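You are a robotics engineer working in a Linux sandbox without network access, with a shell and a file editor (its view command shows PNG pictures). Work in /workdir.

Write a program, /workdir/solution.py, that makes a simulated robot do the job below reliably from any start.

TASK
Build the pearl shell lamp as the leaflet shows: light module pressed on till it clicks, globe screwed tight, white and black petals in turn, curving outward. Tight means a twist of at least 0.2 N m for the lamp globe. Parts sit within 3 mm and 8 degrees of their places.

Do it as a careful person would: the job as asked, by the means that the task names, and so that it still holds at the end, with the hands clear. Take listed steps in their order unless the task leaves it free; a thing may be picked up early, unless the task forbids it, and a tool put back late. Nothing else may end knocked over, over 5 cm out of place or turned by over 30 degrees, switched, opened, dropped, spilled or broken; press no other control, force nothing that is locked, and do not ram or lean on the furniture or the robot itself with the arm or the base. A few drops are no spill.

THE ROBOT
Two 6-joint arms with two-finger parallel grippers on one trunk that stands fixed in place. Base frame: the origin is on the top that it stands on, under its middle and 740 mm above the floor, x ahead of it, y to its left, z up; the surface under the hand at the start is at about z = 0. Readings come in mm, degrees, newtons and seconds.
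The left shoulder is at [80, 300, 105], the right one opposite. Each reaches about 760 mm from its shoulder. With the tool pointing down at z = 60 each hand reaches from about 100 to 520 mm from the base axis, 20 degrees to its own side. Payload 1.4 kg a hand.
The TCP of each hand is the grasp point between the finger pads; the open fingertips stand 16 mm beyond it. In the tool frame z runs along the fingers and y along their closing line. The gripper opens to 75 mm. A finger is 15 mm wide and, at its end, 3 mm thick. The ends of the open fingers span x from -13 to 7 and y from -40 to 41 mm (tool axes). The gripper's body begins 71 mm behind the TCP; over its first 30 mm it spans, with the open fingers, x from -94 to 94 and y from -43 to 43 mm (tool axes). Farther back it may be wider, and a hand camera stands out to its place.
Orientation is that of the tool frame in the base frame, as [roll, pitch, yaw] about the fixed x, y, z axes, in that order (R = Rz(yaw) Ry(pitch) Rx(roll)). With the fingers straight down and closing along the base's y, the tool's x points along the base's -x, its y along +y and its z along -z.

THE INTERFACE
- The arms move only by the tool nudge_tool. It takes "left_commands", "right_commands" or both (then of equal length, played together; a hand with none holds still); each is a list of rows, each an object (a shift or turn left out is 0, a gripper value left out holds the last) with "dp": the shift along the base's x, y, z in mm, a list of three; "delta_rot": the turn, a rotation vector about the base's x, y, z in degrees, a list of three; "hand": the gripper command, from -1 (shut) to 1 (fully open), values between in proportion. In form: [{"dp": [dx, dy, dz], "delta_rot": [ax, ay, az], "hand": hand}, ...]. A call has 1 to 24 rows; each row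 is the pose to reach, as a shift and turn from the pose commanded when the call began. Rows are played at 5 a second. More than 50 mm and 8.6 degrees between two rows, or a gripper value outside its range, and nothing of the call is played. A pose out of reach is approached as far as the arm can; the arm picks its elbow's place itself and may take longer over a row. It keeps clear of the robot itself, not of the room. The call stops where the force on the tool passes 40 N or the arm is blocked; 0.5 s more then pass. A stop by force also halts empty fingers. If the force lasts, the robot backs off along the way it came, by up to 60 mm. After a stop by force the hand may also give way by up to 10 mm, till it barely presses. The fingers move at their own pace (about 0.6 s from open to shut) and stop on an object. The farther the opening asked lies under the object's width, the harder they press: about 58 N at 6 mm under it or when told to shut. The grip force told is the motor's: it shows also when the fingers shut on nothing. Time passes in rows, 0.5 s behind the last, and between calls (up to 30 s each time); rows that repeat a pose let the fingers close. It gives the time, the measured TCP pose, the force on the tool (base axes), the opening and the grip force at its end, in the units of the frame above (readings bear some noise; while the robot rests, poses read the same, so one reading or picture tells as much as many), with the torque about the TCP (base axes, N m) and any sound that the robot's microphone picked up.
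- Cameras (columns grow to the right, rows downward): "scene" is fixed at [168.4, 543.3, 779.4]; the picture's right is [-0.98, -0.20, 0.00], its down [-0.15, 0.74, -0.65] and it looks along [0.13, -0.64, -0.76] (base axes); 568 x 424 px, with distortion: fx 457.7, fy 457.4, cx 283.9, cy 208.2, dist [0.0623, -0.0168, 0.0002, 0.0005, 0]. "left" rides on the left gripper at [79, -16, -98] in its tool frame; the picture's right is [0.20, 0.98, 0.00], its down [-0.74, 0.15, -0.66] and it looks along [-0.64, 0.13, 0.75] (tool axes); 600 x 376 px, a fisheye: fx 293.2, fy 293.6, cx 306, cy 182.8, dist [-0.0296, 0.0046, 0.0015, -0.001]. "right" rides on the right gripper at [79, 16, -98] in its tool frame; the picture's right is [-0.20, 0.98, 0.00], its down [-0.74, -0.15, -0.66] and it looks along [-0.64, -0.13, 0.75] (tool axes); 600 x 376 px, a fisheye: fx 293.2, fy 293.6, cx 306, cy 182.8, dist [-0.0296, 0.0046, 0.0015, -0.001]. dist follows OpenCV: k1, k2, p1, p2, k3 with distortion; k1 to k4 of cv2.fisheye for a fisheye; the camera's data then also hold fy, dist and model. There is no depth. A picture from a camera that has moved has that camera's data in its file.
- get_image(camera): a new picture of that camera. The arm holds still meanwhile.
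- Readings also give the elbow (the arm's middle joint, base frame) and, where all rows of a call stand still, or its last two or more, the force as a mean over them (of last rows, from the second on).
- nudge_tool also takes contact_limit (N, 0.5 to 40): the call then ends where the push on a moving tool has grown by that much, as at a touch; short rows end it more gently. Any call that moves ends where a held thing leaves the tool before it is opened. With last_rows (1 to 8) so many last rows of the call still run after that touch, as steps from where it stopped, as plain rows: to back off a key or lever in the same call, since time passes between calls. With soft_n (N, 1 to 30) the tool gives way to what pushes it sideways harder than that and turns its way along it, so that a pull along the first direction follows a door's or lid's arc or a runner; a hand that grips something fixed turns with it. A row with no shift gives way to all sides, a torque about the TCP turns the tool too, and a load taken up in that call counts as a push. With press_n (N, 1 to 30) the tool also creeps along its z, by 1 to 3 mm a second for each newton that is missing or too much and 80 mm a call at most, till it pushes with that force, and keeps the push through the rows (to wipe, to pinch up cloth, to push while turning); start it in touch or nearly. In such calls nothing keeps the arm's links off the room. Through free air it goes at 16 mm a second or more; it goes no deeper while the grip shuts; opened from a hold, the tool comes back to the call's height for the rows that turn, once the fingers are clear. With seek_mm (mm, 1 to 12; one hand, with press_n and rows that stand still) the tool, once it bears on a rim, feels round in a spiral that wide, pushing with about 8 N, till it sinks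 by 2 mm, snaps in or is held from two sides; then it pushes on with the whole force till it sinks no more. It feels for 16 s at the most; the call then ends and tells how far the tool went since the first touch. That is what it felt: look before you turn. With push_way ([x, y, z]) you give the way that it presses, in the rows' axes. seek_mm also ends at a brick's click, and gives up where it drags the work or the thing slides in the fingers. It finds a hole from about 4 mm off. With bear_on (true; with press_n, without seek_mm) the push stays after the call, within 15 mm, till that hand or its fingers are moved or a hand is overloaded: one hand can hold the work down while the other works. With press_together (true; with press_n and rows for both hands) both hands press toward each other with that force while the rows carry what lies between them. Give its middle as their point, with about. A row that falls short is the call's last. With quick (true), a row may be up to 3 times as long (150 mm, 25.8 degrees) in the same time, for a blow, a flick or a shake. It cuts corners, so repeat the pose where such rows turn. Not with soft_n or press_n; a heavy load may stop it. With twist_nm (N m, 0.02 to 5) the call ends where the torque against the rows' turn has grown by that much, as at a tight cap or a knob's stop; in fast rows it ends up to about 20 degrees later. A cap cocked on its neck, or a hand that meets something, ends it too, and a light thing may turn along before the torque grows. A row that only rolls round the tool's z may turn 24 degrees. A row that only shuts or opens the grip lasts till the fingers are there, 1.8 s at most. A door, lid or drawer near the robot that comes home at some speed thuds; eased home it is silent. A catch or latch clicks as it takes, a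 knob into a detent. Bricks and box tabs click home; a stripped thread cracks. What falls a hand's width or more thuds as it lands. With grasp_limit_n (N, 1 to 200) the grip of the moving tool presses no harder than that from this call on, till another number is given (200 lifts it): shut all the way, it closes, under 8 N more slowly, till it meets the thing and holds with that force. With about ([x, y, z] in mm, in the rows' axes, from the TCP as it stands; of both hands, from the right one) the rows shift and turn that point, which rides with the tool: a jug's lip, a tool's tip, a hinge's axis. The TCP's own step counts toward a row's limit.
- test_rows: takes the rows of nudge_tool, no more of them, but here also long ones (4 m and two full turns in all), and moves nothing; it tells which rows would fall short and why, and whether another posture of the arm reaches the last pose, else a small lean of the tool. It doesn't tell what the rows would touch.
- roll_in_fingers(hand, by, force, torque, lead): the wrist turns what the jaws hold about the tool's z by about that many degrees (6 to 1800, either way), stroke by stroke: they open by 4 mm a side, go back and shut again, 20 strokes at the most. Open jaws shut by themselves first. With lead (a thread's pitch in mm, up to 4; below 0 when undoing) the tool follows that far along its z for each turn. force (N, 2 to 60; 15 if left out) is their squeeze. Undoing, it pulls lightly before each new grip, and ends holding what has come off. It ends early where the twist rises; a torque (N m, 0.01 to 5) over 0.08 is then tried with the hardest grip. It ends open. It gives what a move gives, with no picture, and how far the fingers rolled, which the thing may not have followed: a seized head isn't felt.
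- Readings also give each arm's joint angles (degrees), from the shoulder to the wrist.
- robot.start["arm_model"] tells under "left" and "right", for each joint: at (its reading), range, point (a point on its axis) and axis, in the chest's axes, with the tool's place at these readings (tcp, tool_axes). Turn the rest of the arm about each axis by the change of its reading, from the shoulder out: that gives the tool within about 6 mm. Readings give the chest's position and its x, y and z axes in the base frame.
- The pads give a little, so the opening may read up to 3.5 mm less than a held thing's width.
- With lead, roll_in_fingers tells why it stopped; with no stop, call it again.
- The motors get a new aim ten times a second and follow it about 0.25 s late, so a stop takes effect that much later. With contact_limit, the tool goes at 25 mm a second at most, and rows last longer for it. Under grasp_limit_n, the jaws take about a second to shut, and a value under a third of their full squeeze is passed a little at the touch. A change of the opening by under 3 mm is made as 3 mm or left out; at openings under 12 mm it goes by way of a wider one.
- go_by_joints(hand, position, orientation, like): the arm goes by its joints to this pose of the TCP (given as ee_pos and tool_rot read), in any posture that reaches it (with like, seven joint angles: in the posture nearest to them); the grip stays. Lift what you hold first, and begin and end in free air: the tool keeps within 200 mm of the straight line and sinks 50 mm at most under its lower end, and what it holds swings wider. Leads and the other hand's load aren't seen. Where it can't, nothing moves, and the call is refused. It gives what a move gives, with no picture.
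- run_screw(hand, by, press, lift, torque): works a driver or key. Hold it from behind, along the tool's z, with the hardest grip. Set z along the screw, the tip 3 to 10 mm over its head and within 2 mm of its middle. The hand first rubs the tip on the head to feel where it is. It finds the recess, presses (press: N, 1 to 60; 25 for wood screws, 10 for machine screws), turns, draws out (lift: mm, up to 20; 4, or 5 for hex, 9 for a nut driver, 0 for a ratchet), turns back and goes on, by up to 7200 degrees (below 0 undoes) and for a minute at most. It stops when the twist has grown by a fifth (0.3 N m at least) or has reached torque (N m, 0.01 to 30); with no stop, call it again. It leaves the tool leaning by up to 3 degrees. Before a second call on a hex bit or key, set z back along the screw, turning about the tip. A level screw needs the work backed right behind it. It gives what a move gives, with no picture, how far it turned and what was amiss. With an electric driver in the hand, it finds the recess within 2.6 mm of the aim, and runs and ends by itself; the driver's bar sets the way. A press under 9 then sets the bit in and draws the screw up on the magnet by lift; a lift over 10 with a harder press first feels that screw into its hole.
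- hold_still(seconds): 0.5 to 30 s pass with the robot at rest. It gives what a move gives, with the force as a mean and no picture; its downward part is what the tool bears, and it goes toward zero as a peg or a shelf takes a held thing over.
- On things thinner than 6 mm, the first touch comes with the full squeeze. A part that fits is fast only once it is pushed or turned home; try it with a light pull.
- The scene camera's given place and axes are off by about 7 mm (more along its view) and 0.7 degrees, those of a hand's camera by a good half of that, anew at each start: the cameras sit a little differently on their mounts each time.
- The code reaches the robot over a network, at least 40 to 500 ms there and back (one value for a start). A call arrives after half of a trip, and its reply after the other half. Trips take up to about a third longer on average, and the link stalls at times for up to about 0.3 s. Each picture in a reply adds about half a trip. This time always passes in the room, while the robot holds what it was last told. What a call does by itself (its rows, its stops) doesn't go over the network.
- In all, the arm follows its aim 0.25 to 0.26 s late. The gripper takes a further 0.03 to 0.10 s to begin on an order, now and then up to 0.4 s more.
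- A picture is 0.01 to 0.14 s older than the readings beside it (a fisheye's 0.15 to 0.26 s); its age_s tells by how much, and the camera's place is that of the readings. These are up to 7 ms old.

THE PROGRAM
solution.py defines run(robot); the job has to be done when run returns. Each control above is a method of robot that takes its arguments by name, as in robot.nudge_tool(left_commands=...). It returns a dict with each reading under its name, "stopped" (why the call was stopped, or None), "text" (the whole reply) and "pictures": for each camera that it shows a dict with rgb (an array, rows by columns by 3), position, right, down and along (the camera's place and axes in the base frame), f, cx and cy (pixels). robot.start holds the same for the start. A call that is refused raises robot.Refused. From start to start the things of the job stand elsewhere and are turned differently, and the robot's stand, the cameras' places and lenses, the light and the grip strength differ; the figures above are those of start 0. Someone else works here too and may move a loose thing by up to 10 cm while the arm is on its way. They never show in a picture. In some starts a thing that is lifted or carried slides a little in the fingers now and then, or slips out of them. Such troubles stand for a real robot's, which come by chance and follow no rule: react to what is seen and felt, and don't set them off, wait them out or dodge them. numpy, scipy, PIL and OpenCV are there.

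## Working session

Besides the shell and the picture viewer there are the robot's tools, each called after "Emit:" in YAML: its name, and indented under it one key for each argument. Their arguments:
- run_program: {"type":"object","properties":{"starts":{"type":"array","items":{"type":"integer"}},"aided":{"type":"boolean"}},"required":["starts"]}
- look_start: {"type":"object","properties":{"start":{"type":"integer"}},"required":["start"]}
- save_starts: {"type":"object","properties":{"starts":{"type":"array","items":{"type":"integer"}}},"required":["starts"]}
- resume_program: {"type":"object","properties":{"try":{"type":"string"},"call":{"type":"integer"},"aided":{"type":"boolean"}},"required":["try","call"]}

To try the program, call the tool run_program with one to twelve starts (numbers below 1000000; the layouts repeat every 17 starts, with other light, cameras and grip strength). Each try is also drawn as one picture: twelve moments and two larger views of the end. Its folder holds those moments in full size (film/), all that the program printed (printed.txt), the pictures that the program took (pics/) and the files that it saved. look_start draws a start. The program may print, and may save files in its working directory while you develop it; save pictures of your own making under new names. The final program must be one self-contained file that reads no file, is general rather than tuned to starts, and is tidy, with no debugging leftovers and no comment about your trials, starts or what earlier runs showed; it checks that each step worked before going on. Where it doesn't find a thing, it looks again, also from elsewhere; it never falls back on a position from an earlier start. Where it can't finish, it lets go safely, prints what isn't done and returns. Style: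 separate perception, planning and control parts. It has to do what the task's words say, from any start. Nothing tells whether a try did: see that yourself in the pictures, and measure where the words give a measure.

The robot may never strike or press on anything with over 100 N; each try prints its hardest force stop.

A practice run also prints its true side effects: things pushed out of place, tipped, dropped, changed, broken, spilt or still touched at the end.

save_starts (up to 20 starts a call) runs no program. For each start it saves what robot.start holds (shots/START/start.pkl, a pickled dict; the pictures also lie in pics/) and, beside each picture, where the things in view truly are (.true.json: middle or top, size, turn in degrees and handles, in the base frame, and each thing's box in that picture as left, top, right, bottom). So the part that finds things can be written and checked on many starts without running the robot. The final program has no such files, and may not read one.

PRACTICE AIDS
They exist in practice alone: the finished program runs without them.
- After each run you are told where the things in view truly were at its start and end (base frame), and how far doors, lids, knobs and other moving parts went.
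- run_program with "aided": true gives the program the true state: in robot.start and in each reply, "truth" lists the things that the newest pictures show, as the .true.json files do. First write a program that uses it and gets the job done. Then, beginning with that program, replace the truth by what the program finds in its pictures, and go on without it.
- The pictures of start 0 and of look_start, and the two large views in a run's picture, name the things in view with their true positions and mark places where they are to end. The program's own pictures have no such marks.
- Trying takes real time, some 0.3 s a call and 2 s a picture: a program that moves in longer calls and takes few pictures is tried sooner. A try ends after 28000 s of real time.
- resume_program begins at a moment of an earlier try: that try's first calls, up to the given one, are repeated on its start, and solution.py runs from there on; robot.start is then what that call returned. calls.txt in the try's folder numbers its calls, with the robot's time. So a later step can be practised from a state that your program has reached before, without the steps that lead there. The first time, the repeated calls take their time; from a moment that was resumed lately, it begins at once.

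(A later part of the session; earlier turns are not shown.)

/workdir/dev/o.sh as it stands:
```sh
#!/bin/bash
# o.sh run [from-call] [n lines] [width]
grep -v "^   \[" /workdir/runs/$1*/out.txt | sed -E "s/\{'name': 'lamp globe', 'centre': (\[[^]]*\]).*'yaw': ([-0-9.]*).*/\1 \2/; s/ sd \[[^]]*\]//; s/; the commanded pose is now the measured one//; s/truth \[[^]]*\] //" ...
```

```bash
cd /workdir; cat src/25_world.py; dev/o.sh 047_start136 45 110 200
```

```text
# ---- the things on the table ----

WANTED = {"base": 1, "rack": 2, "globe": 1, "battery": 1, "module": 1, "white petal": 3, "black petal": 3}
BLOBS = {  # material, the height at which it shows, and the least and the most area there
    "rack": (WOOD, 15, 2500, 25000), "globe": (CREAM, 29, 1300, 12000), "battery": (BLUE, 22, 350, 5000),
    "module": (WHITE, 24, 300, 2500), "white petal": (PEARL, 10, 600, 9000), "black petal": (TEAL, 10, 500, 9000)}
PETAL_RESTS = [  # hollow side up, hollow side down, and leaning on something with the tip or the tab
    shift(z=14) @ turn("x", 109), shift(z=2.5) @ turn("x", 74) @ turn("z", 180),
    shift(z=2.5) @ turn("x", 90), shift(z=22) @ turn("x", 119), shift(z=2.5) @ turn("x", 62) @ turn("z", 180)]


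def is_petal(kind):
    return kind.endswith("petal")


def in_work_area(points):
    x, y = points[..., 0], points[..., 1]
    return (x > 0) & (x < 640) & (abs(y) < 700)


@dataclass(eq=False)
class Thing:
    kind: str
    pose: np.ndarray
    sightings: list = field(default_factory=list)
    seat: np.ndarray = None  # once it is part of the lamp, its pose in the frame of the lamp's base

    def __post_init__(self):
        self.rest = self.pose

    @property
    def shape(self):
        return SHAPES[self.kind]

    @property
    def middle(self):
        return apply(self.pose, self.shape.middle)

    @property
    def evidence(self):
        """How strongly the pictures speak for this thing; one in which it is missing speaks against it."""
        return sum(s.seen * (s.match - 0.5) * 2 for s in self.sightings)

    def doubt(self, sideways, heading_spread, height=0.0, tilt=0.0, pivot=None):
        """The covariance of the pose of this thing, given in level axes about its middle."""
        turns = heading_spread if self.kind not in ("battery", "module") else 0.1
        spreads = [sideways, sideways, max(height, 0.1), max(tilt, 0.1), max(tilt, 0.1), turns]
        return covariance(spreads, inv(self.pose) @ shift(*(self.middle if pivot is None else pivot)))

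    def resting(self):
        """The pose in which the thing would rest, and the inverse covariance of its own about that.

        A petal may lean on something at any angle, but mostly touches the table somewhere.
        """
        if not is_petal(self.kind):
            return self.rest, inv(self.doubt(100, 60, 0.2, 0.1))
        points = apply(self.pose, self.shape.points)
        lowest = points[points[:, 2].argmin()]
        if lowest[2] > 6:
            return self.rest, inv(self.doubt(100, 60, 8, 15))
        return shift(z=-lowest[2]) @ self.pose, inv(self.doubt(100, 60, 0.7, 8, lowest))

    def settle(self):
        """Moves the pose to where the sightings agree best."""
        sightings = [s for s in self.sightings if s.good]
        places = [s.arm.tool(s.joints) @ s.arm.mount @ s.pose for s in sightings]
        for width in (1e3, 8, 4, 4) if sightings else ():
            rest, information = self.resting()
            slope = information @ unscrew(inv(self.pose) @ rest)
            for sighting, error in zip(sightings, unscrew(inv(places) @ self.pose)):
                miss = sighting.offset - sighting.weights @ error
                weighted = sighting.weights.T / (1 + miss @ miss / width ** 2)
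                information, slope = information + weighted @ sighting.weights, slope + weighted @ miss
            self.pose = self.pose @ screw(np.linalg.solve(information, slope))


@dataclass(eq=False)
class Load:
    """A part in a hand: the fingers' gap on it, its pose in the tool's frame, and that pose's covariance."""

    kind: str
    width: float
    pose: np.ndarray
    doubt: np.ndarray = field(default_factory=lambda: np.zeros((6, 6)))

    def fills(self, gap):
        return self.width - 3 < gap < self.width + 5

    def slack(self, size):
        """The covariance of a slide and a swing between the pads."""
        return covariance(size * np.array([1, 0.2, 1, 0.4, 1.5, 0.4]), inv(self.pose) @ shift(z=8))

    def follow(self, view, camera, others):
        """Corrects the pose by a picture that the other hand has taken from this pose in the tool's frame."""
        eye = inv(self.pose) @ camera
        fit = sight(view, SHAPES[self.kind], inv(eye), self.doubt + self.slack(0.7), others, (0.2, 0.05))
        if fit.seen * fit.match < 0.15:
            return False
        depth = 0.03 * np.r_[eye[:3, 3], 0, 0, 0]
        self.take_in(fit, camera, np.outer(depth, depth))
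        return True

    def take_in(self, fit, camera, blur):
        miss = fit.offset - fit.weights @ unscrew(inv(camera @ fit.pose) @ self.pose)
        for size in (0.2, 1.5, 8):
            doubt = self.doubt + self.slack(size)
            spread = inv(fit.weights @ (doubt + blur) @ fit.weights.T + np.eye(6))
            if miss @ spread @ miss < 20:
                break
        gain = doubt @ fit.weights.T @ spread
        self.pose, self.doubt = self.pose @ screw(gain @ miss), doubt - gain @ fit.weights @ doubt

    def refine(self, view, camera, others=(), wobble=(0.3, 0.1)):
        """Corrects the pose by a picture taken from this pose in the tool's frame; tells whether the part was seen."""
        search = self.doubt + self.slack(1.5) + covariance(np.repeat(wobble, 3), inv(self.pose) @ camera)
        fits = []
        for swing, drop in ((0, 0), (10, 0), (-10, 0), (0, 6), (22, 0), (-22, 0), (38, 0), (-38, 0)):
            guess = inv(camera) @ shift(z=8 + drop) @ turn("y", swing) @ shift(z=-8) @ self.pose
            fits.append(sight(view, SHAPES[self.kind], guess, search, others, wobble))
            if fits[0].quality > 0.7:
                break
        fit = max(fits, key=lambda fit: fit.quality + (0.35 if fit.good else 0.1) * (fit is fits[0]))
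        if fit.good:
            self.take_in(fit, camera, 0)
        return fit.good


class Fingers:
    """The ends of both fingers, as one shape in the tool's frame."""

    def __init__(self, gap):
        self.shapes = finger_shapes(gap)
        self.points, self.middle = self.shapes[0].points[4:], np.zeros(3)

    def outline(self, eye):
        points, *rest = map(np.concatenate, zip(*(shape.outline(eye) for shape in self.shapes)))
        return [values[points[:, 2] > -36] for values in (points, *rest)]


def slot_of(seat):
    return round(heading(seat[:2, 3]) / 60) % 6


def levelled(pose):
    return shift(*pose[:2, 3]) @ turn("z", heading(pose[:, 0]))


def nearest_turn(pose, like):
    """Of the six poses in which the base looks the same, the one nearest to another."""
    return pose @ turn("z", 60 * round(wrapped(heading(like[:, 0]) - heading(pose[:, 0])) / 60))


def hexagon_pose(view):
    """The base's pose from its ring of slots in one picture, or None."""
    marks = view.on_plane(view.slots, BASE_TOP)
    marks = marks[in_work_area(marks)]
    ring = apply(turn("z", np.arange(6) * 60.0), [[SLOT_RING, 0, BASE_TOP]])[:, 0]
    best, fewest = None, 2
    for one, other in itertools.permutations(marks, 2):
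        if abs(norm(other - one) - SLOT_RING) < 12:
            pose = shift(*(one + other) / 2) @ turn("z", heading(other - one) - 120) @ shift(*-(ring[0] + ring[1]) / 2)
            misses = norm(apply(pose, ring)[:, None] - marks, axis=2).min(1)
            count = np.sum(np.maximum(1 - (misses / 20) ** 2, 0))
            if count > fewest + 0.3:
                best, fewest = pose, count - 0.3
    return best


def blob_guesses(view, kind, chances):
    """For each patch of a thing's colour in a picture, the poses in which the thing might lie there."""
    material, height, least, most = BLOBS[kind]
    chance = chances[..., material] + {PEARL: chances[..., WHITE], WHITE: chances[..., BRASS]}.get(material, 0)
    mask = ((cv2.blur(chance, (3, 3)) > 0.5) & (view.free > 0)).astype(np.uint8)
    count, labels, boxes, _ = cv2.connectedComponentsWithStats(cv2.morphologyEx(mask, cv2.MORPH_OPEN, np.ones((3, 3))))
    eye = view.pose[:3, 3]
    for label in np.flatnonzero((boxes[:, 4] > 60) & (boxes[:, 4] < 40000) & (np.arange(count) > 0)):
        points = view.on_plane(view.camera.grid[labels == label], height)
        areas = norm(points - eye, axis=1) ** 3 / (eye[2] - height) / view.camera.focal.prod()
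        centre = np.average(points, 0, areas)
        if not (least < areas.sum() < most and in_work_area(centre)) or norm(centre - eye) > 3 * eye[2]:
            continue
        if material == WHITE and chances[labels == label][:, WHITE].mean() < 0.3:
            continue
        along = np.linalg.eigh(np.cov(points[:, :2].T, aweights=areas))[1][:, 1]
        frame = shift(*centre[:2]) @ turn("z", heading(along))
        low, high = np.percentile(apply(inv(frame), points)[:, 0], [0.5, 99.5])
        if kind == "rack":
            poses = [frame @ shift(x) for x in (low + 110, high - 110)]
        elif kind == "globe":
            poses = [frame @ turn("z", a) @ shift(-44, 0, 29) @ turn("y", 90) for a in range(0, 360, 30)]
        elif is_petal(kind):
            poses = [frame @ turn("z", a) @ shift(0, 56) @ rest for a in (90, -90) for rest in PETAL_RESTS]
        else:
            poses = [frame]
        yield areas.sum() / norm(centre - eye), centre, poses


class World:
    """The arms' calibration and the things that have been found."""

    def __init__(self, start):
        self.arms = {side: ArmModel(side, start) for side in SIDES}
        self.things = []
        self.loads = dict.fromkeys(SIDES)
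        self.mounts = []
        self.mishaps = {side: np.zeros((0, 6)) for side in SIDES}  # the postures in which steps have failed
        self.barred = {side: np.zeros((0, 6)) for side in SIDES}  # and those that an arm could not pass

    def all(self, kind):
        return [thing for thing in self.things if thing.kind == kind]

    def loose(self, kind):
        return [thing for thing in self.all(kind) if thing.seat is None]

    @property
    def base(self):
        return self.all("base")[0]

    @property
    def fitted(self):
        return [thing for thing in self.things if thing.seat is not None]

    @property
    def open_slots(self):
        taken = [slot_of(thing.seat) for thing in self.fitted if is_petal(thing.kind)]
        return [slot for slot in range(6) if slot not in taken]

    def move_lamp(self, pose):
        self.base.pose = levelled(pose)
        for thing in self.fitted:
            thing.pose = self.base.pose @ thing.seat

    def sight_lamp(self, view):
        """The lamp's pose by one picture, or None. It bears the arm's errors there, and so holds for moves nearby."""
        for slack in (3, 8):
            sighting = self.sight(view, self.base, self.base.doubt(slack, slack / 2, 2.0, 1.0))
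            if sighting.marks >= 2 or sighting.match * sighting.seen > 0.2 and sighting.match > 0.65:
                return view.pose @ sighting.pose
        return None

    def find_lamp(self, view):
        """Follows the lamp to where a picture shows it; tells whether it does."""
        before, pose = self.base.pose, hexagon_pose(view)
        if pose is not None:
            self.move_lamp(nearest_turn(pose, before))
        pose = self.sight_lamp(view)
        self.move_lamp(before if pose is None else pose)
        return pose is not None

    def sight_fitted(self, view, thing):
        """The pose of a fitted part in the frame of its seat, or None if the picture doesn't show it."""
        lamp = self.sight_lamp(view)
        if lamp is None:
            return None
        kept, thing.pose = thing.pose, lamp @ thing.seat
        sighting = self.sight(view, thing, thing.doubt(1.5, 2, 3, 2.5))
        seat, thing.pose = thing.pose, kept
        return inv(seat) @ view.pose @ sighting.pose if sighting.good else None

    @property
    def free_ahead(self):
        """Up to where the table is free of the leaflet: at least as far as the parts lie."""
        return max([LEAFLET_FOOT] + [apply(t.pose, t.shape.points)[:, 0].max() + 15 for t in self.things])

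    def missing(self):
        kinds = [thing.kind for thing in [*self.things, *self.loads.values()] if thing]
        return [kind for kind, count in WANTED.items() if kinds.count(kind) < count]

    def sight(self, view, thing, doubt, **options):
        """Fits a thing in a picture, minding what stands before it."""
        camera = inv(view.pose)
        middle = apply(camera, thing.middle)
        load = self.loads[view.arm.side]
        others = [(SHAPES[load.kind], inv(view.arm.mount) @ load.pose)] if load else []
        for other in self.things:
            place = apply(camera, other.middle)
            apart = np.radians(angle_between(place, middle))
            if other is not thing and apart < other.shape.radius / norm(place) + thing.shape.radius / norm(middle):
                others.append((other.shape, camera @ other.pose))
        return sight(view, thing.shape, camera @ thing.pose, doubt, others, **options)

    def locate(self, thing, views, slack, wobble=(0.4, 0.12), most=99):
        """Fits a thing in the nearest pictures that show it, and sets its pose from them."""
        ranked = []
        for view in views:
            pose = view.pose
            shown = view.shows(apply(inv(pose) @ thing.pose, thing.shape.points[::3])).mean()
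            if shown > 0.3 and norm(thing.middle - pose[:3, 3]) < min(700, 3.5 * pose[2, 3]):
                ranked.append((norm(thing.middle - pose[:3, 3]) / shown, len(ranked), view))
        tilt = 1.5 * slack if is_petal(thing.kind) else 0.2 * slack
        doubt = thing.doubt(slack, 1.5 * slack if thing.kind != "rack" else 0.6 * slack, 0.5 * slack, tilt)
        thing.sightings = [self.sight(view, thing, doubt, wobble=wobble) for *_, view in sorted(ranked)[:most]]
        thing.settle()

    def find_mount(self, views):
        """Finds where a camera sits from the outline of the fingers before it."""
        arm = views[0].arm
        for spreads in ([4, 0.5], [1.5, 0.4]):
            doubt = covariance(np.repeat(spreads, 3), arm.mount)
            found = [sight(view, Fingers(view.gap), inv(arm.mount), doubt, wobble=(0.3, 0.05)) for view in views]
            self.mounts = [s for s in self.mounts if s.arm is not arm] + [s for s in found if s.good]
            self.calibrate()

    def calibrate(self):
        """Adjusts both arms' models and the things' poses together, so that all sightings agree."""
        things = [thing for thing in self.things if any(s.good for s in thing.sightings)]
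        arms, size = list(self.arms.values()), len(ArmModel.SPREAD)
        pairs = [(k, s) for k, thing in enumerate(things) for s in thing.sightings if s.good]
        owners, sightings = zip(*pairs + [(-1, s) for s in self.mounts]) if pairs or self.mounts else ((), ())
        if not sightings:
            return
        owners, joints = np.array(owners), np.array([s.joints for s in sightings])
        undo, weights = inv([s.pose for s in sightings]), np.array([s.weights for s in sightings])
        offsets, first = np.array([s.offset for s in sightings]), np.array([s.arm is arms[0] for s in sightings])
        starts = np.array([thing.pose for thing in things] + [np.eye(4)])
        rests, holds = zip(*[thing.resting() for thing in things], (np.eye(4), np.eye(6)))
        rests, holds = inv(rests), np.linalg.cholesky(holds).swapaxes(1, 2)

        def misfit(values):
            poses = starts @ screw(values[2 * size:].reshape(-1, 6))
            relative = np.zeros((len(sightings), 4, 4))
            for arm, own, chosen in zip(arms, values[:2 * size].reshape(2, size), (first, ~first)):
                arm.values = own
                in_tool = inv(arm.tool(joints[chosen])) @ poses[owners[chosen]]
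                in_tool[owners[chosen] < 0] = np.eye(4)
                relative[chosen] = inv(arm.mount) @ in_tool
            misses = (weights @ unscrew(undo @ relative)[..., None])[..., 0] - offsets
            misses /= (1 + np.sum(misses ** 2, 1, keepdims=True) / 16) ** 0.35
            priors = [(arm.values - arm.EXPECTED) / arm.SPREAD for arm in arms]
            return np.concatenate([misses.ravel(), (holds @ unscrew(rests @ poses)[..., None]).ravel(), *priors])

        values = np.concatenate([arm.values for arm in arms] + [np.zeros(6 * len(starts))])
        values = least_squares(misfit, values, x_scale="jac", ftol=1e-3, max_nfev=15).x
        misfit(values)
        for thing, step in zip(things, values[2 * size:].reshape(-1, 6)):
            thing.pose = thing.pose @ screw(step)

    def find_base(self, views):
        """Finds the base by its slots, even while the arms are not yet calibrated."""
        found = []
        for view in views:
            pose = hexagon_pose(view)
            if pose is not None:
                guess = Thing("base", pose)
                fit = sight(view, guess.shape, inv(view.pose) @ pose, guess.doubt(8, 4, 15, 4))
                if fit.marks >= 3 and fit.match > 0.5:
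                    found.append((fit.marks + fit.match, view.pose @ fit.pose, view))
        if found:
            best = max(found, key=lambda find: find[0])[1]
            base = Thing("base", levelled(best))
            self.things.append(base)
            for _, pose, view in found:
                expected = inv(view.pose) @ nearest_turn(pose, best)
                base.sightings.append(sight(view, base.shape, expected, base.doubt(2, 1, 2, 1)))

    def find(self, kinds, views, wobble=(0.4, 0.12)):
        """Looks for the missing things of these kinds; a find has to fit in the pictures that show its place."""
        patches = {kind: [] for kind in kinds}
        for view in views:
            chances = beliefs(view.colours(view.rgb))
            for kind in kinds:
                patches[kind] += [(*guess, view) for guess in blob_guesses(view, kind, chances)]
        for kind in kinds:
            found = []
            for _, centre, poses, view in sorted(patches[kind], key=lambda patch: -patch[0]):
                sure = self.all(kind) + [thing for thing in found if thing.evidence > 1.5]
                if not any(self.covers(thing, centre) for thing in sure):
                    found += self.best_guess(kind, poses, view, views, wobble)
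            for thing in sorted(found, key=lambda thing: -thing.evidence):
                if kind in self.missing() and not any(self.same(thing, other) for other in self.things):
                    self.things.append(thing)

    @staticmethod
    def covers(thing, point):
        along = apply(inv(thing.pose), point)
        return abs(along[0]) < 110 and abs(along[1]) < 25 if thing.kind == "rack" else (
            norm((point - thing.middle)[:2]) < 22)

    @staticmethod
    def same(thing, other):
        return norm(thing.middle - other.middle) < 18 or thing.kind == other.kind == "rack" and (
            World.covers(thing, other.middle))

    def best_guess(self, kind, poses, view, views, wobble):
        guesses = [Thing(kind, pose) for pose in poses]
        guesses.sort(key=lambda guess: -likeness(view, guess))
        for guess in guesses[:4]:
            self.locate(guess, [view], 6, wobble)
        guesses = [guess for guess in guesses[:4] if guess.evidence > 0]
        for guess in guesses:
            for slack in (6, 3):
                self.locate(guess, views, slack, wobble, most=4)
        return sorted((guess for guess in guesses if guess.evidence > 0.4), key=lambda guess: -guess.evidence)[:1]


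def likeness(view, thing):
    """How well the colours in a picture suit a thing in its present pose, each material counting alike."""
    pose, shape = inv(view.pose) @ thing.pose, thing.shape
    faces = shape.facing(inv(pose)[:3, 3]) & (shape.materials != TABLE)
    materials = shape.materials[faces]
    colours = view.colours(sample(view.rgb, view.camera.project(apply(pose, shape.centres[faces]))[None])[0])
    chances = beliefs(colours, materials)[np.arange(len(materials)), materials]
    return sum(chances[materials == material].mean() for material in set(materials))
[47 95s]   take tilt 108 err [-1.7 -4.3 5.9] dtilt -3.1
[50 102s]   gap 15.3 slip [ 0.7 -0. 1.1 0. 0.2 0. ]
[52 104s]   load own True 1 seen 0.57 q 1.00 step [-0. 0.9 -0.3 0. 0.2 -0.1] tilt 108 err [-0.4 -4.5 5.9] dtilt -3.2
[52 104s] PASS cost 5.1 [275.1 -57.1 132.9]
[55 110s]   load own True 1 seen 0.55 q 0.98 step [-0.1 0.6 0.3 0.8 0.1 -0.1] tilt 72 err [-1.1 -4.1 3. ] dtilt -2.9
[61 122s]   take tilt 72 err [1.5 0.7 1.5] dtilt -0.3
[64 128s]   gap 3.6 slip [-0.5 -0. 1.3 0. -0. -0. ]
[68 132s]   load other True 1 seen 0.71 q 0.96 step [ 0.5 -0.5 0.4 -0.6 -0.1 0.1] tilt 72 err [ 0.2 -2.9 2.5] dtilt -0.5
[69 136s] FITP left cost 1.3 [385.3 -48. 26. ] az 72 down 37.7
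[74 148s]   lamp True slots 5 seen 0.60 m 0.93 tilt 0 err [-2.3 -0.8 -0.9] dtilt 0.7
[77 155s]   m59 eye 132/47/227 s0.76  at -3.3,3.7,22.1 r 8,5,-1 st 0.2,0.2,0.1 Fz -3 err [ 4. 0.4 -1.8] dtilt 1.4
[80 158s]   m59   at 0.6,3.4,8.9 r 13,11,-0 st 2.0,1.7,-0.3 Fz -4 
[83 162s]   lamp True slots 4 seen 0.55 m 0.88 tilt 0 err [-1. -0.8 -0.1] dtilt 0.5
[83 162s]   m73 eye 122/25/216 s0.80  at -1.4,1.3,12.1 r 12,12,-1 st -2.0,-2.2,3.2 Fz -3 err [ 1.2 -0.9 0.7] dtilt 0.1
[86 165s]   m75   at -1.1,1.2,6.3 r 13,12,0 st 0.4,-0.4,-0.2 Fz -3 
[88 168s]   m68  go -2.5,2.2,0.5 F 0.0,0.0,0.0 at -2.7,2.4,0.5 r 13,12,0 st 0.0,-0.5,-0.6 Fz -0 
[90 170s]   m73  go -2.7,0.9,-1.0 F 0.0,-1.5,-1.2 at -4.6,-1.2,1.3 r 13,12,0 st -0.2,0.8,0.5 Fz 2 
[92 172s]   m67  go -3.1,-2.7,0.8 F 0.0,-1.5,-1.2 at -5.2,-1.3,1.6 r 13,12,0 st -0.3,0.5,0.1 Fz -3 
[94 174s]   m68  go -3.7,-2.8,0.1 F 1.2,-1.0,-1.2 at -4.1,-0.6,1.3 r 13,12,0 st -0.1,-0.3,-0.5 Fz 7 
[96 176s]   m62  go -2.6,-2.1,0.8 F 1.2,-1.0,-1.2 at -1.5,-0.3,1.2 r 13,12,0 st 0.4,-0.7,-0.1 Fz -3 
[98 178s]   m62  go 0.0,-1.8,-0.3 F 1.2,-1.0,-1.2 at -0.4,-0.3,1.1 r 13,12,0 st 0.3,-0.2,0.1 Fz -1 
[100 180s]   m71  go 1.1,-1.8,0.6 F 1.2,-1.0,-1.2 at 4.6,-3.6,2.0 r 13,11,0 st 0.2,-0.2,-0.0 Fz 1 
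[100 180s]   planted 0.
[102 182s]   m71   at 5.4,-3.1,9.4 r 13,11,0 st 0.2,0.2,0.2 Fz -4 
[105 186s]   m75   at -3.1,2.8,4.7 r 13,12,-0 st -0.3,-0.2,-0.7 Fz -2 
[107 188s]   m66  go -2.5,2.2,0.5 F 0.0,0.0,0.0 at -3.3,2.6,1.3 r 13,12,0 st -0.1,-0.2,-0.2 Fz 4 
[109 190s]   m66  go -3.3,1.1,-0.2 F 0.0,-1.5,-1.2 at -2.4,-4.9,2.0 r 12,12,-0 st -0.2,-0.0,0.2 Fz 1 
[109 190s]   planted 0.
[111 192s]   m75   at -0.6,-4.9,9.7 r 12,12,-0 st 0.5,-0.2,0.5 Fz -4 
[114 195s]   m71   at -0.5,1.2,6.7 r 13,11,-0 st -0.0,-0.3,-0.6 Fz -3 
[116 197s]   m74   at -2.8,2.1,6.8 r 13,12,0 st 0.2,-0.0,0.2 Fz -1 
[118 199s]   m61  go -2.5,2.2,0.5 F 0.0,0.0,0.0 at -4.4,3.8,1.6 r 13,12,-0 st -0.5,0.4,-0.2 Fz 6 
[120 201s]   m61  go -4.4,2.3,0.1 F 0.0,-1.5,-1.2 at -6.0,2.3,2.0 r 13,12,-0 st -0.6,1.3,0.7 Fz 6 
[122 203s]   m72  go -6.0,0.8,0.5 F 0.0,-1.5,-1.2 at -5.5,-1.4,1.7 r 13,12,0 st -0.1,0.0,0.1 Fz 2 
[124 205s]   m72  go -4.0,-2.9,0.2 F 0.0,-1.5,-1.2 at -5.5,-1.4,1.5 r 13,12,0 st 0.1,0.2,0.6 Fz -2 
[126 207s]   m71  go -4.0,-2.9,1.0 F 1.2,-1.0,-1.2 at 1.7,-5.1,2.7 r 13,11,0 st -0.0,-0.3,-0.2 Fz -3 
[126 207s]   planted 0.
[128 209s]   m72   at 1.5,-4.7,9.4 r 13,11,0 st 0.5,-0.1,0.2 Fz -4 
Trying again: the white petal has not gone in well.
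[130 212s] FITP left cost 1.8 [385.3 -48. 26. ] az 72 down 37.7
[134 221s]   lamp True slots 5 seen 0.61 m 0.92 tilt 0 err [-1.9 -1. -1. ] dtilt 0.8
[137 228s]   m59 eye 132/47/225 s0.77  at -3.3,4.4,19.9 r 8,4,-1 st 0.9,0.5,-0.6 Fz 2 err [ 3.6 -0. -1.9] dtilt 1.3
[139 230s]   m59   at -2.0,2.0,10.6 r 13,12,-0 st 0.9,0.3,0.6 Fz -5 
[142 234s]   lamp True slots 4 seen 0.54 m 0.85 tilt 0 err [-0.9 -0.9 -0.3] dtilt 0.5
[142 234s]   m75 eye 122/25/216 s0.78  at -3.9,-0.1,13.7 r 12,12,-1 st -1.9,-2.1,3.1 Fz -3 err [ 0.6 -1.7 0.2] dtilt 0.3
[145 237s]   m79   at -1.4,2.7,6.1 r 13,11,0 st 0.2,0.1,-0.6 Fz -4 
[147 239s]   m67  go -2.5,2.2,0.5 F 0.0,0.0,0.0 at 0.3,1.5,1.5 r 13,12,0 st 0.4,-0.3,0.1 Fz -4 
[149 241s]   m68  go 0.3,-0.0,0.0 F 0.0,-1.5,-1.2 at 1.4,-5.9,2.3 r 12,12,0 st -0.1,0.6,0.2 Fz -0 
[149 241s]   planted 0.
[151 244s]   m78   at 2.2,-6.0,10.1 r 12,11,0 st 0.1,0.2,0.2 Fz -4 
[153 245s]   m73   at -3.3,0.9,3.9 r 13,12,-0 st 0.3,-1.0,-1.3 Fz -1 
[156 249s]   m72   at -0.4,1.3,8.1 r 13,11,0 st 0.5,0.1,0.5 Fz -5 
[158 251s]   m75   at -2.1,2.6,7.9 r 13,12,0 st 0.1,0.2,0.1 Fz -4 
[160 253s]   m68  go -2.5,2.2,0.5 F 0.0,0.0,0.0 at -3.6,3.0,1.3 r 13,12,0 st -0.4,-0.0,-0.3 Fz 4 
[162 255s]   m67  go -3.6,1.5,-0.2 F 0.0,-1.5,-1.2 at -3.6,-2.8,2.4 r 12,12,-0 st -0.3,0.9,0.6 Fz -3 
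[162 255s]   planted 0.
[164 257s]   m71   at -2.2,-2.6,8.6 r 12,12,0 st 0.3,-0.2,0.1 Fz -3 
[166 259s]   m74   at -1.8,1.8,5.6 r 13,12,-0 st 0.7,-0.6,-0.4 Fz 1 
[168 261s]   m65  go -2.5,2.2,0.5 F 0.0,0.0,0.0 at -4.1,1.7,-0.1 r 13,12,0 st -0.7,-0.4,-0.5 Fz 4 
[170 263s]   m71  go -4.1,0.2,-1.6 F 0.0,-1.5,-1.2 at -4.4,-0.5,0.0 r 13,12,0 st -0.7,1.4,0.9 Fz -5 
[172 265s]   m73  go -2.9,-2.0,-0.5 F 0.0,-1.5,-1.2 at -4.7,-0.5,0.1 r 13,13,0 st 0.0,0.2,0.5 Fz -2 
[174 268s]   m68  go -3.2,-2.0,-1.4 F 1.2,-1.0,-1.2 at -0.8,0.0,-0.0 r 13,12,0 st -0.4,0.0,-0.3 Fz 0 
[176 270s]   m69  go 0.7,-1.5,-0.5 F 1.2,-1.0,-1.2 at 1.5,0.6,-0.1 r 14,12,0 st 0.3,-0.6,-0.3 Fz 3 
[178 271s]   m61  go 3.0,-0.9,-1.6 F 1.2,-1.0,-1.2 at 2.5,0.8,-0.2 r 13,12,0 st 0.0,-0.4,-0.2 Fz 2 
[180 273s]   m65  go 2.5,-0.7,-1.7 F 2.4,-1.0,-1.2 at 1.8,1.2,-2.7 r 13,12,0 st -0.3,-0.2,-0.4 Fz 1 
[182 278s]   m72  go 1.8,1.2,-5.7 F -0.0,0.0,-1.0 at 1.1,0.9,-8.2 r 0,1,-0 st -0.3,-0.7,-0.7 Fz 0 
[184 280s]   m78  go 1.1,0.9,-13.2 F -0.0,0.0,-1.0 at 1.4,0.4,-13.6 r 0,0,-0 st 0.4,0.2,0.4 Fz 3 
[184 280s]   planted 13.6
[188 286s]   lamp True slots 3 seen 0.52 m 0.85 tilt 0 err [-0.6 -1.6 -0.4] dtilt 0.6
[188 286s]   fitted white petal [ 0.8 -0.1 1.4 -1.9 -2.6 -0.2] seen 0.83 m 0.74 tilt 4 err [-1.5 -3.2 1. ] dtilt -3.8
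[188 286s] PICK white petal left cost 7.0 w 15.0 open 34.0 gc 0.0 at [358.7 251.7 11.4] down 17.8
[196 299s]   take tilt 108 err [-2.2 -0.1 0.2] dtilt -1.6
[199 306s]   gap 15.5 slip [ 0.4 -0. -1.5 -0. -0.1 -0. ]
[201 308s]   load own True 1 seen 0.57 q 1.00 step [-0. 0.3 -0.7 -0.5 -0.5 0.3] tilt 108 err [-0.7 0.1 0.4] dtilt -1.9
[201 308s] PASS cost 5.4 [307.1 64.9 154. ]
[204 313s]   load own True 1 seen 0.57 q 0.98 step [-0. 0.1 0. 0.1 0.1 0. ] tilt 85 err [0.4 0.1 4.4] dtilt -2.0
[209 323s]   take tilt 85 err [0.2 0.1 3.9] dtilt -2.0
[212 329s]   gap 4.0 slip [-0.3 0. -0.8 -0. -0.2 0. ]
[216 334s]   load other True 1 seen 0.76 q 0.91 step [-0.1 -0.5 0.2 -0.5 -0. 0.3] tilt 82 err [ 0.7 -1.1 2.5] dtilt 0.5
[217 337s] FITP right cost 1.3 [ 407.2 -149.6 25.8] az -48 down 37.9
[222 352s]   lamp True slots 3 seen 0.23 m 0.91 tilt 0 err [-2.1 0. -1. ] dtilt 1.2
[225 357s]   m84 eye 129/26/233 s0.77  at 7.4,3.5,25.5 r 8,-7,-1 st 3.6,0.6,5.2 Fz 1 err [ 0.3 -2.3 0.3] dtilt 1.4
[227 359s]   m77   at 1.3,2.6,10.8 r 13,-12,0 st -0.1,0.7,-0.1 Fz -2 
[231 369s]   lamp True slots 4 seen 0.67 m 0.87 tilt 0 err [-2. 0.1 0.5] dtilt 1.0
[231 369s]   m82 eye -121/27/213 s0.75  at 0.3,1.7,10.7 r 12,-11,1 st -1.1,-0.9,-0.1 Fz -0 err [ 0.5 -1.9 1.2] dtilt 1.2
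[233 371s]   m78   at 2.9,3.3,6.0 r 13,-12,1 st 0.4,0.8,0.2 Fz 0 
[235 373s]   m72  go 2.5,2.2,0.5 F 0.0,0.0,0.0 at 3.3,1.9,1.9 r 13,-12,0 st -0.0,-0.0,-0.1 Fz 6 
[237 375s]   m72  go 3.3,0.4,0.4 F -0.0,-1.5,-1.2 at 2.6,-1.8,2.2 r 12,-12,-0 st -0.2,0.1,0.3 Fz 0 
[239 377s]   m74  go 1.1,-3.3,1.7 F -0.0,-1.5,-1.2 at 2.6,-2.1,2.4 r 13,-12,0 st 0.3,0.3,0.1 Fz 2 
[241 380s]   m74  go 1.1,-3.6,0.9 F -1.2,-1.0,-1.2 at 2.3,-1.8,2.3 r 13,-12,-0 st 0.3,0.2,-0.0 Fz 7 
[243 381s]   m72  go 0.8,-3.3,1.8 F -2.4,-1.0,-1.2 at -1.3,-1.8,2.2 r 13,-12,-0 st 0.1,0.1,0.2 Fz -1 
[245 383s]   m69  go -2.8,-3.3,0.7 F -2.4,-1.0,-1.2 at -1.2,-1.9,2.4 r 13,-12,0 st 0.1,0.3,0.2 Fz 0 
[247 385s]   m71  go -2.7,-3.4,1.9 F -3.6,-1.0,-1.2 at -1.4,-1.8,2.8 r 13,-12,0 st 0.0,-0.3,-0.4 Fz 3 
[249 387s]   m77  go -2.9,-3.3,1.3 F -3.6,-1.0,-1.2 at -1.8,-1.9,2.7 r 13,-12,0 st -0.1,-0.1,0.1 Fz 2 
[251 389s]   m73  go -3.3,-3.4,2.2 F -3.6,-1.0,-1.2 at -1.8,-2.1,2.7 r 13,-12,0 st 0.1,0.0,0.0 Fz 2 
[253 391s]   m72  go -3.3,-3.6,1.2 F -3.6,-1.0,-1.2 at -2.0,-2.2,2.8 r 13,-12,0 st -0.1,-0.1,-0.1 Fz 7 
[255 396s]   m77  go -2.0,-2.2,-0.2 F 0.0,-0.0,-1.0 at -2.1,-1.0,0.6 r 0,-1,-0 st -2.1,0.0,0.1 Fz 3 
[257 398s]   m83  go -2.1,-1.0,-4.4 F 0.0,-0.0,-1.0 at -2.7,-1.3,0.4 r -1,-0,-0 st -0.2,0.1,0.4 Fz 8 
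[257 398s]   planted -0.4
[259 400s]   m88   at -3.1,-1.1,6.0 r -1,0,-1 st -0.5,-0.4,-0.3 Fz -2 
[261 402s]   m79   at 1.2,1.6,7.2 r 13,-12,0 st -0.2,-0.7,0.2 Fz -3 
[263 404s]   m72  go 2.5,2.2,0.5 F 0.0,0.0,0.0 at 2.4,2.1,2.0 r 13,-12,-0 st 0.3,0.4,0.1 Fz 6 
[265 406s]   m78  go 2.4,0.6,0.5 F -0.0,-1.5,-1.2 at 2.7,-0.9,1.4 r 12,-12,-0 st 0.5,0.9,0.2 Fz 6 
[267 408s]   m79  go 1.2,-2.4,0.9 F -0.0,-1.5,-1.2 at 2.8,-0.6,1.4 r 13,-12,-0 st 0.4,0.2,-0.1 Fz 3 
[269 411s]   m79  go 1.3,-2.1,-0.1 F -1.2,-1.0,-1.2 at 0.5,-0.2,0.6 r 13,-12,-0 st 0.3,0.1,0.0 Fz 3 
[271 412s]   m76  go -1.0,-1.7,0.1 F -1.2,-1.0,-1.2 at -0.8,-0.2,0.5 r 13,-12,-0 st 0.2,0.1,0.2 Fz -2 
[273 414s]   m77  go -2.3,-1.7,-1.0 F -1.2,-1.0,-1.2 at -1.0,-0.2,0.5 r 13,-12,-0 st -0.2,0.0,0.3 Fz 1 
[275 416s]   m78  go -2.5,-1.7,-0.0 F -2.4,-1.0,-1.2 at -1.5,-0.1,0.5 r 13,-12,0 st 0.2,0.2,-0.0 Fz -1 
[277 418s]   m77  go -3.0,-1.6,-1.0 F -3.6,-1.0,-1.2 at -1.8,0.2,0.2 r 13,-12,0 st 0.1,-0.1,-0.2 Fz 1 
[279 420s]   m75  go -3.3,-1.3,-0.3 F -3.6,-1.0,-1.2 at -1.6,0.0,0.3 r 13,-12,0 st 0.3,-0.1,-0.4 Fz 6 
```

```bash
cd /workdir; for r in runs/047_*; do echo == $r; grep -B1 -E "planted 1[0-9]" $r/out.txt | grep " at " | sed -E 's/.* at ([^ ]*) r ([^ ]*) .*/\1 r \2/' | tr '\n' ';'; echo; done; dev/o.sh 047_start143 180 50 130;  dev/o.sh 047_start144 69 30 130
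```

```text
== runs/047_start136
1.4,0.4,-13.6 r 0,0,-0;-4.3,2.2,-14.4 r -0,0,-0;
== runs/047_start138

== runs/047_start139
-3.0,2.5,-14.6 r -0,-0,-0;0.2,0.3,-15.3 r 0,-0,0;
== runs/047_start142
-0.6,1.0,-13.3 r 0,-0,-0;-4.9,1.9,-11.0 r -0,1,2;
== runs/047_start143
-3.5,1.2,-14.8 r 0,-0,-0;
== runs/047_start144
-0.2,0.1,-13.6 r 0,-1,0;
== runs/047_start149
1.8,1.6,-14.3 r -0,0,-0;1.5,-1.3,-13.7 r -0,-0,0;2.2,1.7,-14.7 r 0,0,0;
== runs/047_start150
2.3,2.5,-13.7 r -0,1,0;-0.3,-0.3,-13.6 r 0,1,0;-3.6,2.9,-13.9 r -0,0,-0;
[180 274s] FITP left cost 1.0 [208.9 61.5 26.1] az 39 down 27.6
[186 290s]   lamp True slots 4 seen 0.61 m 0.88 tilt 0 err [ 0.6 -0.1 2.9] dtilt 0.9
[189 295s]   m86 eye -79/25/329 s0.70  at 0.7,3.6,22.7 r 7,-5,-1 st -1.4,0.5,1.4 Fz 0 err [2. 1.4 0.9] dtilt -0.1
[191 297s]   m88   at 2.8,1.4,9.2 r 12,-12,-1 st -0.0,0.1,-0.4 Fz 2 
[194 302s]   lamp True slots 2 seen 0.30 m 0.79 tilt 0 err [0.6 1. 2.1] dtilt 0.7
[194 302s]   m90 eye -122/25/200 s0.78  at 3.6,1.7,9.8 r 13,-12,1 st 0.8,0.3,0.6 Fz 0 err [1.9 0.7 1.5] dtilt 0.3
[196 304s]   m92   at 1.6,1.7,6.2 r 13,-12,1 st -0.3,0.0,0.4 Fz 2 
[198 305s]   m93  go 2.5,2.2,0.5 F 0.0,0.0,0.0 at 2.2,1.0,-0.0 r 13,-12,0 st -0.2,-0.4,-0.4 Fz 2 
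[200 307s]   m90  go 2.2,-0.5,-1.5 F 0.0,-1.5,-1.2 at 2.6,0.2,-0.2 r 13,-12,0 st 0.9,1.2,0.1 Fz 5 
[202 309s]   m91  go 1.1,-1.3,-0.7 F 0.0,-1.5,-1.2 at 2.9,0.0,0.1 r 13,-12,0 st 0.4,0.6,0.2 Fz 2 
[204 310s]   m94  go 1.4,-1.5,-1.4 F -1.2,-1.0,-1.2 at 2.7,0.0,-0.1 r 13,-12,0 st 0.3,0.6,0.1 Fz 9 
[206 312s]   m91  go 1.2,-1.5,-0.6 F -2.4,-1.0,-1.2 at 2.4,0.2,-0.3 r 13,-12,-0 st 0.2,0.4,-0.0 Fz 4 
[208 314s]   m96  go 0.9,-1.3,-1.8 F -3.6,-1.0,-1.2 at 1.6,0.7,-0.7 r 13,-12,0 st 0.0,0.2,-0.1 Fz 10 
[210 315s]   m96  go 0.1,-0.8,-1.2 F -3.6,-1.0,-1.2 at 1.2,0.9,-0.8 r 13,-12,0 st 0.3,0.3,-0.2 Fz 5 
[212 317s]   m94  go 1.2,-0.6,-2.3 F -3.6,-1.0,-1.2 at 1.7,0.7,-0.8 r 13,-12,0 st -0.3,0.2,0.3 Fz 10 
[214 318s]   m94  go 0.2,-0.8,-1.3 F -3.6,-2.0,-1.2 at 1.3,0.8,-0.6 r 13,-12,0 st 0.1,0.1,-0.3 Fz 6 
[216 320s]   m94  go -0.2,-0.7,-2.1 F -3.6,-1.0,-1.2 at 1.0,0.9,-0.8 r 13,-13,0 st 0.1,0.2,0.1 Fz 9 
[218 324s]   m96  go 1.0,0.9,-3.8 F -0.0,-0.0,-1.0 at 0.0,1.7,-1.0 r -0,-1,1 st -2.1,0.4,0.4 Fz 10 
[220 326s]   m94  go 0.0,1.7,-6.0 F -0.0,-0.0,-1.0 at -0.3,1.7,-1.2 r -0,-0,1 st -0.4,0.0,0.1 Fz 16 
[220 326s]   planted 1.2
[222 328s]   m95   at -2.0,1.3,4.0 r -0,0,1 st -0.6,0.1,-0.4 Fz -3 
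[225 331s]   m94   at 1.7,1.1,3.6 r 12,-12,-0 st 0.0,-1.4,-0.5 Fz -2 
[227 333s]   m96   at 1.6,2.0,5.5 r 13,-12,0 st -0.5,-0.1,-0.3 Fz -3 
[229 334s]   m92  go 2.5,2.2,0.5 F 0.0,0.0,0.0 at 2.4,1.3,1.4 r 13,-12,-0 st -0.2,-0.4,-0.3 Fz 1 
[231 336s]   m94  go 2.4,-0.2,-0.1 F 0.0,-1.5,-1.2 at 2.3,-0.2,1.1 r 13,-12,0 st 0.3,1.0,0.0 Fz 4 
[233 338s]   m94  go 0.8,-1.7,0.6 F 0.0,-1.5,-1.2 at 2.4,0.0,1.3 r 14,-12,-0 st -0.0,0.1,-0.0 Fz -0 
[235 339s]   m92  go 0.9,-1.5,-0.2 F -1.2,-1.0,-1.2 at 1.9,0.4,0.5 r 14,-12,0 st -0.0,0.0,-0.2 Fz 2 
[237 341s]   m92  go 0.4,-1.1,0.0 F -2.4,-1.0,-1.2 at 1.3,0.5,0.4 r 14,-12,-0 st 0.2,0.3,-0.1 Fz 0 
[239 343s]   m92  go -0.2,-1.0,-1.1 F -3.6,-1.0,-1.2 at 0.0,0.6,0.4 r 14,-12,0 st 0.2,0.7,0.2 Fz 1 
[241 344s]   m94  go -1.5,-0.9,-0.1 F -3.6,-1.0,-1.2 at -1.3,1.2,-0.3 r 14,-12,0 st 0.4,0.4,-0.2 Fz 2 
[243 346s]   m91  go -1.3,-0.3,-1.8 F -3.6,-1.0,-1.2 at -0.7,1.3,-0.4 r 14,-12,0 st -0.1,-0.1,-0.1 Fz 6 
[245 347s]   m91  go -0.7,-0.2,-1.9 F -3.6,-2.0,-1.2 at -0.6,1.2,-0.6 r 14,-12,0 st 0.4,0.4,0.1 Fz 6 
[247 349s]   m90  go -0.6,-0.3,-2.1 F -3.6,-3.0,-1.2 at -0.6,1.3,-0.7 r 13,-12,0 st 0.1,0.2,-0.0 Fz 5 
[249 353s]   m94  go -0.6,1.3,-3.7 F -0.0,-0.0,-1.0 at -1.4,3.2,-2.2 r 1,-0,0 st -1.7,0.4,0.1 Fz 5 
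[251 355s]   m96  go -1.4,3.2,-7.2 F -0.0,-0.0,-1.0 at -1.8,2.9,-2.3 r 0,0,0 st -0.6,0.3,0.3 Fz 14 
[253 357s]   m94  go -1.8,2.9,-7.3 F -0.0,-0.0,-2.5 at -2.0,2.8,-2.6 r -0,0,0 st -0.3,0.2,0.2 Fz 15 
[255 359s]   m96  go -2.0,2.8,-7.6 F -0.0,-0.0,-4.0 at -2.1,2.4,-2.5 r -0,0,0 st -0.5,0.2,0.3 Fz 17 
[255 359s]   planted 2.5
[257 361s]   m100   at -2.3,1.5,5.8 r -0,0,0 st -0.5,-0.1,-0.5 Fz -4 
[259 363s]   m95   at -1.0,0.6,5.2 r 13,-11,0 st -3.1,-1.8,-1.8 Fz 2 
[262 366s]   m95   at 1.9,2.2,6.4 r 13,-12,0 st -0.4,0.4,-0.2 Fz 1 
[264 367s]   m91  go 2.5,2.2,0.5 F 0.0,0.0,0.0 at 3.3,3.2,1.4 r 13,-12,0 st 0.3,0.4,0.0 Fz 2 
[266 369s]   m92  go 3.3,1.7,-0.1 F 0.0,-1.5,-1.2 at 2.0,-1.6,-0.4 r 12,-12,-0 st 0.1,0.7,-0.2 Fz 2 
[268 371s]   m93  go 0.5,-3.1,-0.9 F 0.0,-1.5,-1.2 at -0.3,-8.6,-0.3 r 12,-12,-0 st -0.2,-0.1,-0.1 Fz 2 
[268 371s]   planted 0.
[270 372s]   m97   at -1.5,-9.1,6.9 r 12,-11,-0 st -0.4,0.4,0.1 Fz -4 
Trying again: the black petal has not gone in well.
[272 375s] stopped by harness
[272 375s] END cpu 35
[69 126s] FITP right cost 3.0 [334.7 264.1 26. ] az 164 down 63.5
[73 135s]   lamp True slots 6 seen 0.70 m 0.82 tilt 0 err [ 1. -2.5 0.1] dtilt 0.6
[78 145s]   m68 eye -44/39/192 s0.76  at -2.2,4.7,20.4 r 7,6,-1 st 3.6,1.8,-0.7 Fz 1 err [1.6 0.2 2.3] dtilt -0.3
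[80 147s]   m79   at 0.4,1.5,12.3 r 12,12,0 st 2.1,0.7,1.7 Fz -1 
[83 151s]   lamp True slots 4 seen 0.60 m 0.69 tilt 0 err [4.1 1.6 1.2] dtilt 0.3
[83 151s]   m85 eye 11/34/186 s0.82  at -2.1,-0.8,9.6 r 12,12,0 st -2.4,-2.3,-2.8 Fz -0 err [ 1.7 -0.3 1.2] dtilt 0.0
[86 154s]   m77   at -3.9,2.9,2.6 r 13,12,-0 st -0.7,0.2,-0.9 Fz 2 
[89 157s]   m87   at -0.6,2.1,9.4 r 13,11,0 st 0.3,-0.4,0.8 Fz -3 
[91 158s]   m86   at -2.1,2.1,6.7 r 13,12,-0 st 0.1,-0.0,0.0 Fz -4 
[93 160s]   m83  go -2.5,2.2,0.5 F 0.0,0.0,0.0 at -3.4,2.4,1.8 r 13,12,-0 st -0.2,0.5,-0.6 Fz 6 
[95 162s]   m83  go -3.4,0.9,0.3 F 0.0,-1.5,-1.2 at -3.1,-1.5,-1.0 r 13,12,-0 st 0.5,0.6,-0.8 Fz 4 
[97 164s]   m81  go -1.6,-3.0,-1.5 F 0.0,-1.5,-1.2 at -0.7,-6.7,0.8 r 12,12,-0 st 0.1,-0.5,1.1 Fz -2 
[97 164s]   planted 0.
[99 165s]   m82   at 0.9,-6.3,8.8 r 13,12,-0 st -0.3,-0.1,0.2 Fz -4 
[102 168s]   m79   at -4.5,2.2,2.4 r 13,13,-0 st -1.1,0.1,-0.3 Fz 2 
[105 171s]   m83   at -4.0,1.7,4.3 r 13,12,-0 st -0.2,-0.1,-0.0 Fz -4 
[108 174s]   m87   at -1.6,1.6,9.0 r 13,12,0 st -0.2,-0.4,0.3 Fz 2 
[110 176s]   m80  go -2.5,2.2,0.5 F 0.0,0.0,0.0 at -2.4,1.9,0.5 r 13,12,-0 st 0.1,-0.3,0.1 Fz 2 
[112 178s]   m78  go -2.4,0.4,-1.0 F 0.0,-1.5,-1.2 at -0.9,-2.1,0.9 r 13,12,-0 st 1.0,0.2,0.2 Fz 1 
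[114 180s]   m78  go 0.6,-3.6,0.4 F 0.0,-1.5,-1.2 at -0.6,-3.2,0.6 r 13,12,-0 st 0.6,0.6,-0.6 Fz -3 
[114 180s]   planted 0.
[116 181s]   m85   at -0.2,-2.8,6.5 r 13,12,-0 st -0.5,-0.1,0.1 Fz -2 
[119 184s]   m89   at -6.7,2.5,1.3 r 13,13,0 st -0.8,-0.2,0.0 Fz 2 
[122 187s]   m87   at -4.9,2.1,4.5 r 13,12,0 st -0.6,-0.4,0.2 Fz -4 
[125 190s]   m85   at 0.6,1.8,10.8 r 13,11,0 st 0.3,-0.6,1.1 Fz -2 
[127 193s]   m86  go -2.5,2.2,0.5 F 0.0,0.0,0.0 at -1.7,2.3,2.2 r 13,12,0 st -0.0,0.0,-0.1 Fz 3 
[129 194s]   m77  go -1.7,0.8,0.7 F 0.0,-1.5,-1.2 at -0.1,-2.3,1.8 r 13,12,-1 st 0.9,0.8,-0.6 Fz -2 
[131 196s]   m76  go 1.4,-3.8,1.3 F 0.0,-1.5,-1.2 at 0.2,-3.4,1.0 r 13,12,-0 st 0.4,0.5,-0.3 Fz -1 
[131 196s]   planted 0.
[133 198s]   m80   at 2.3,-3.4,10.2 r 13,12,-0 st -0.7,-0.2,0.2 Fz -3 
```

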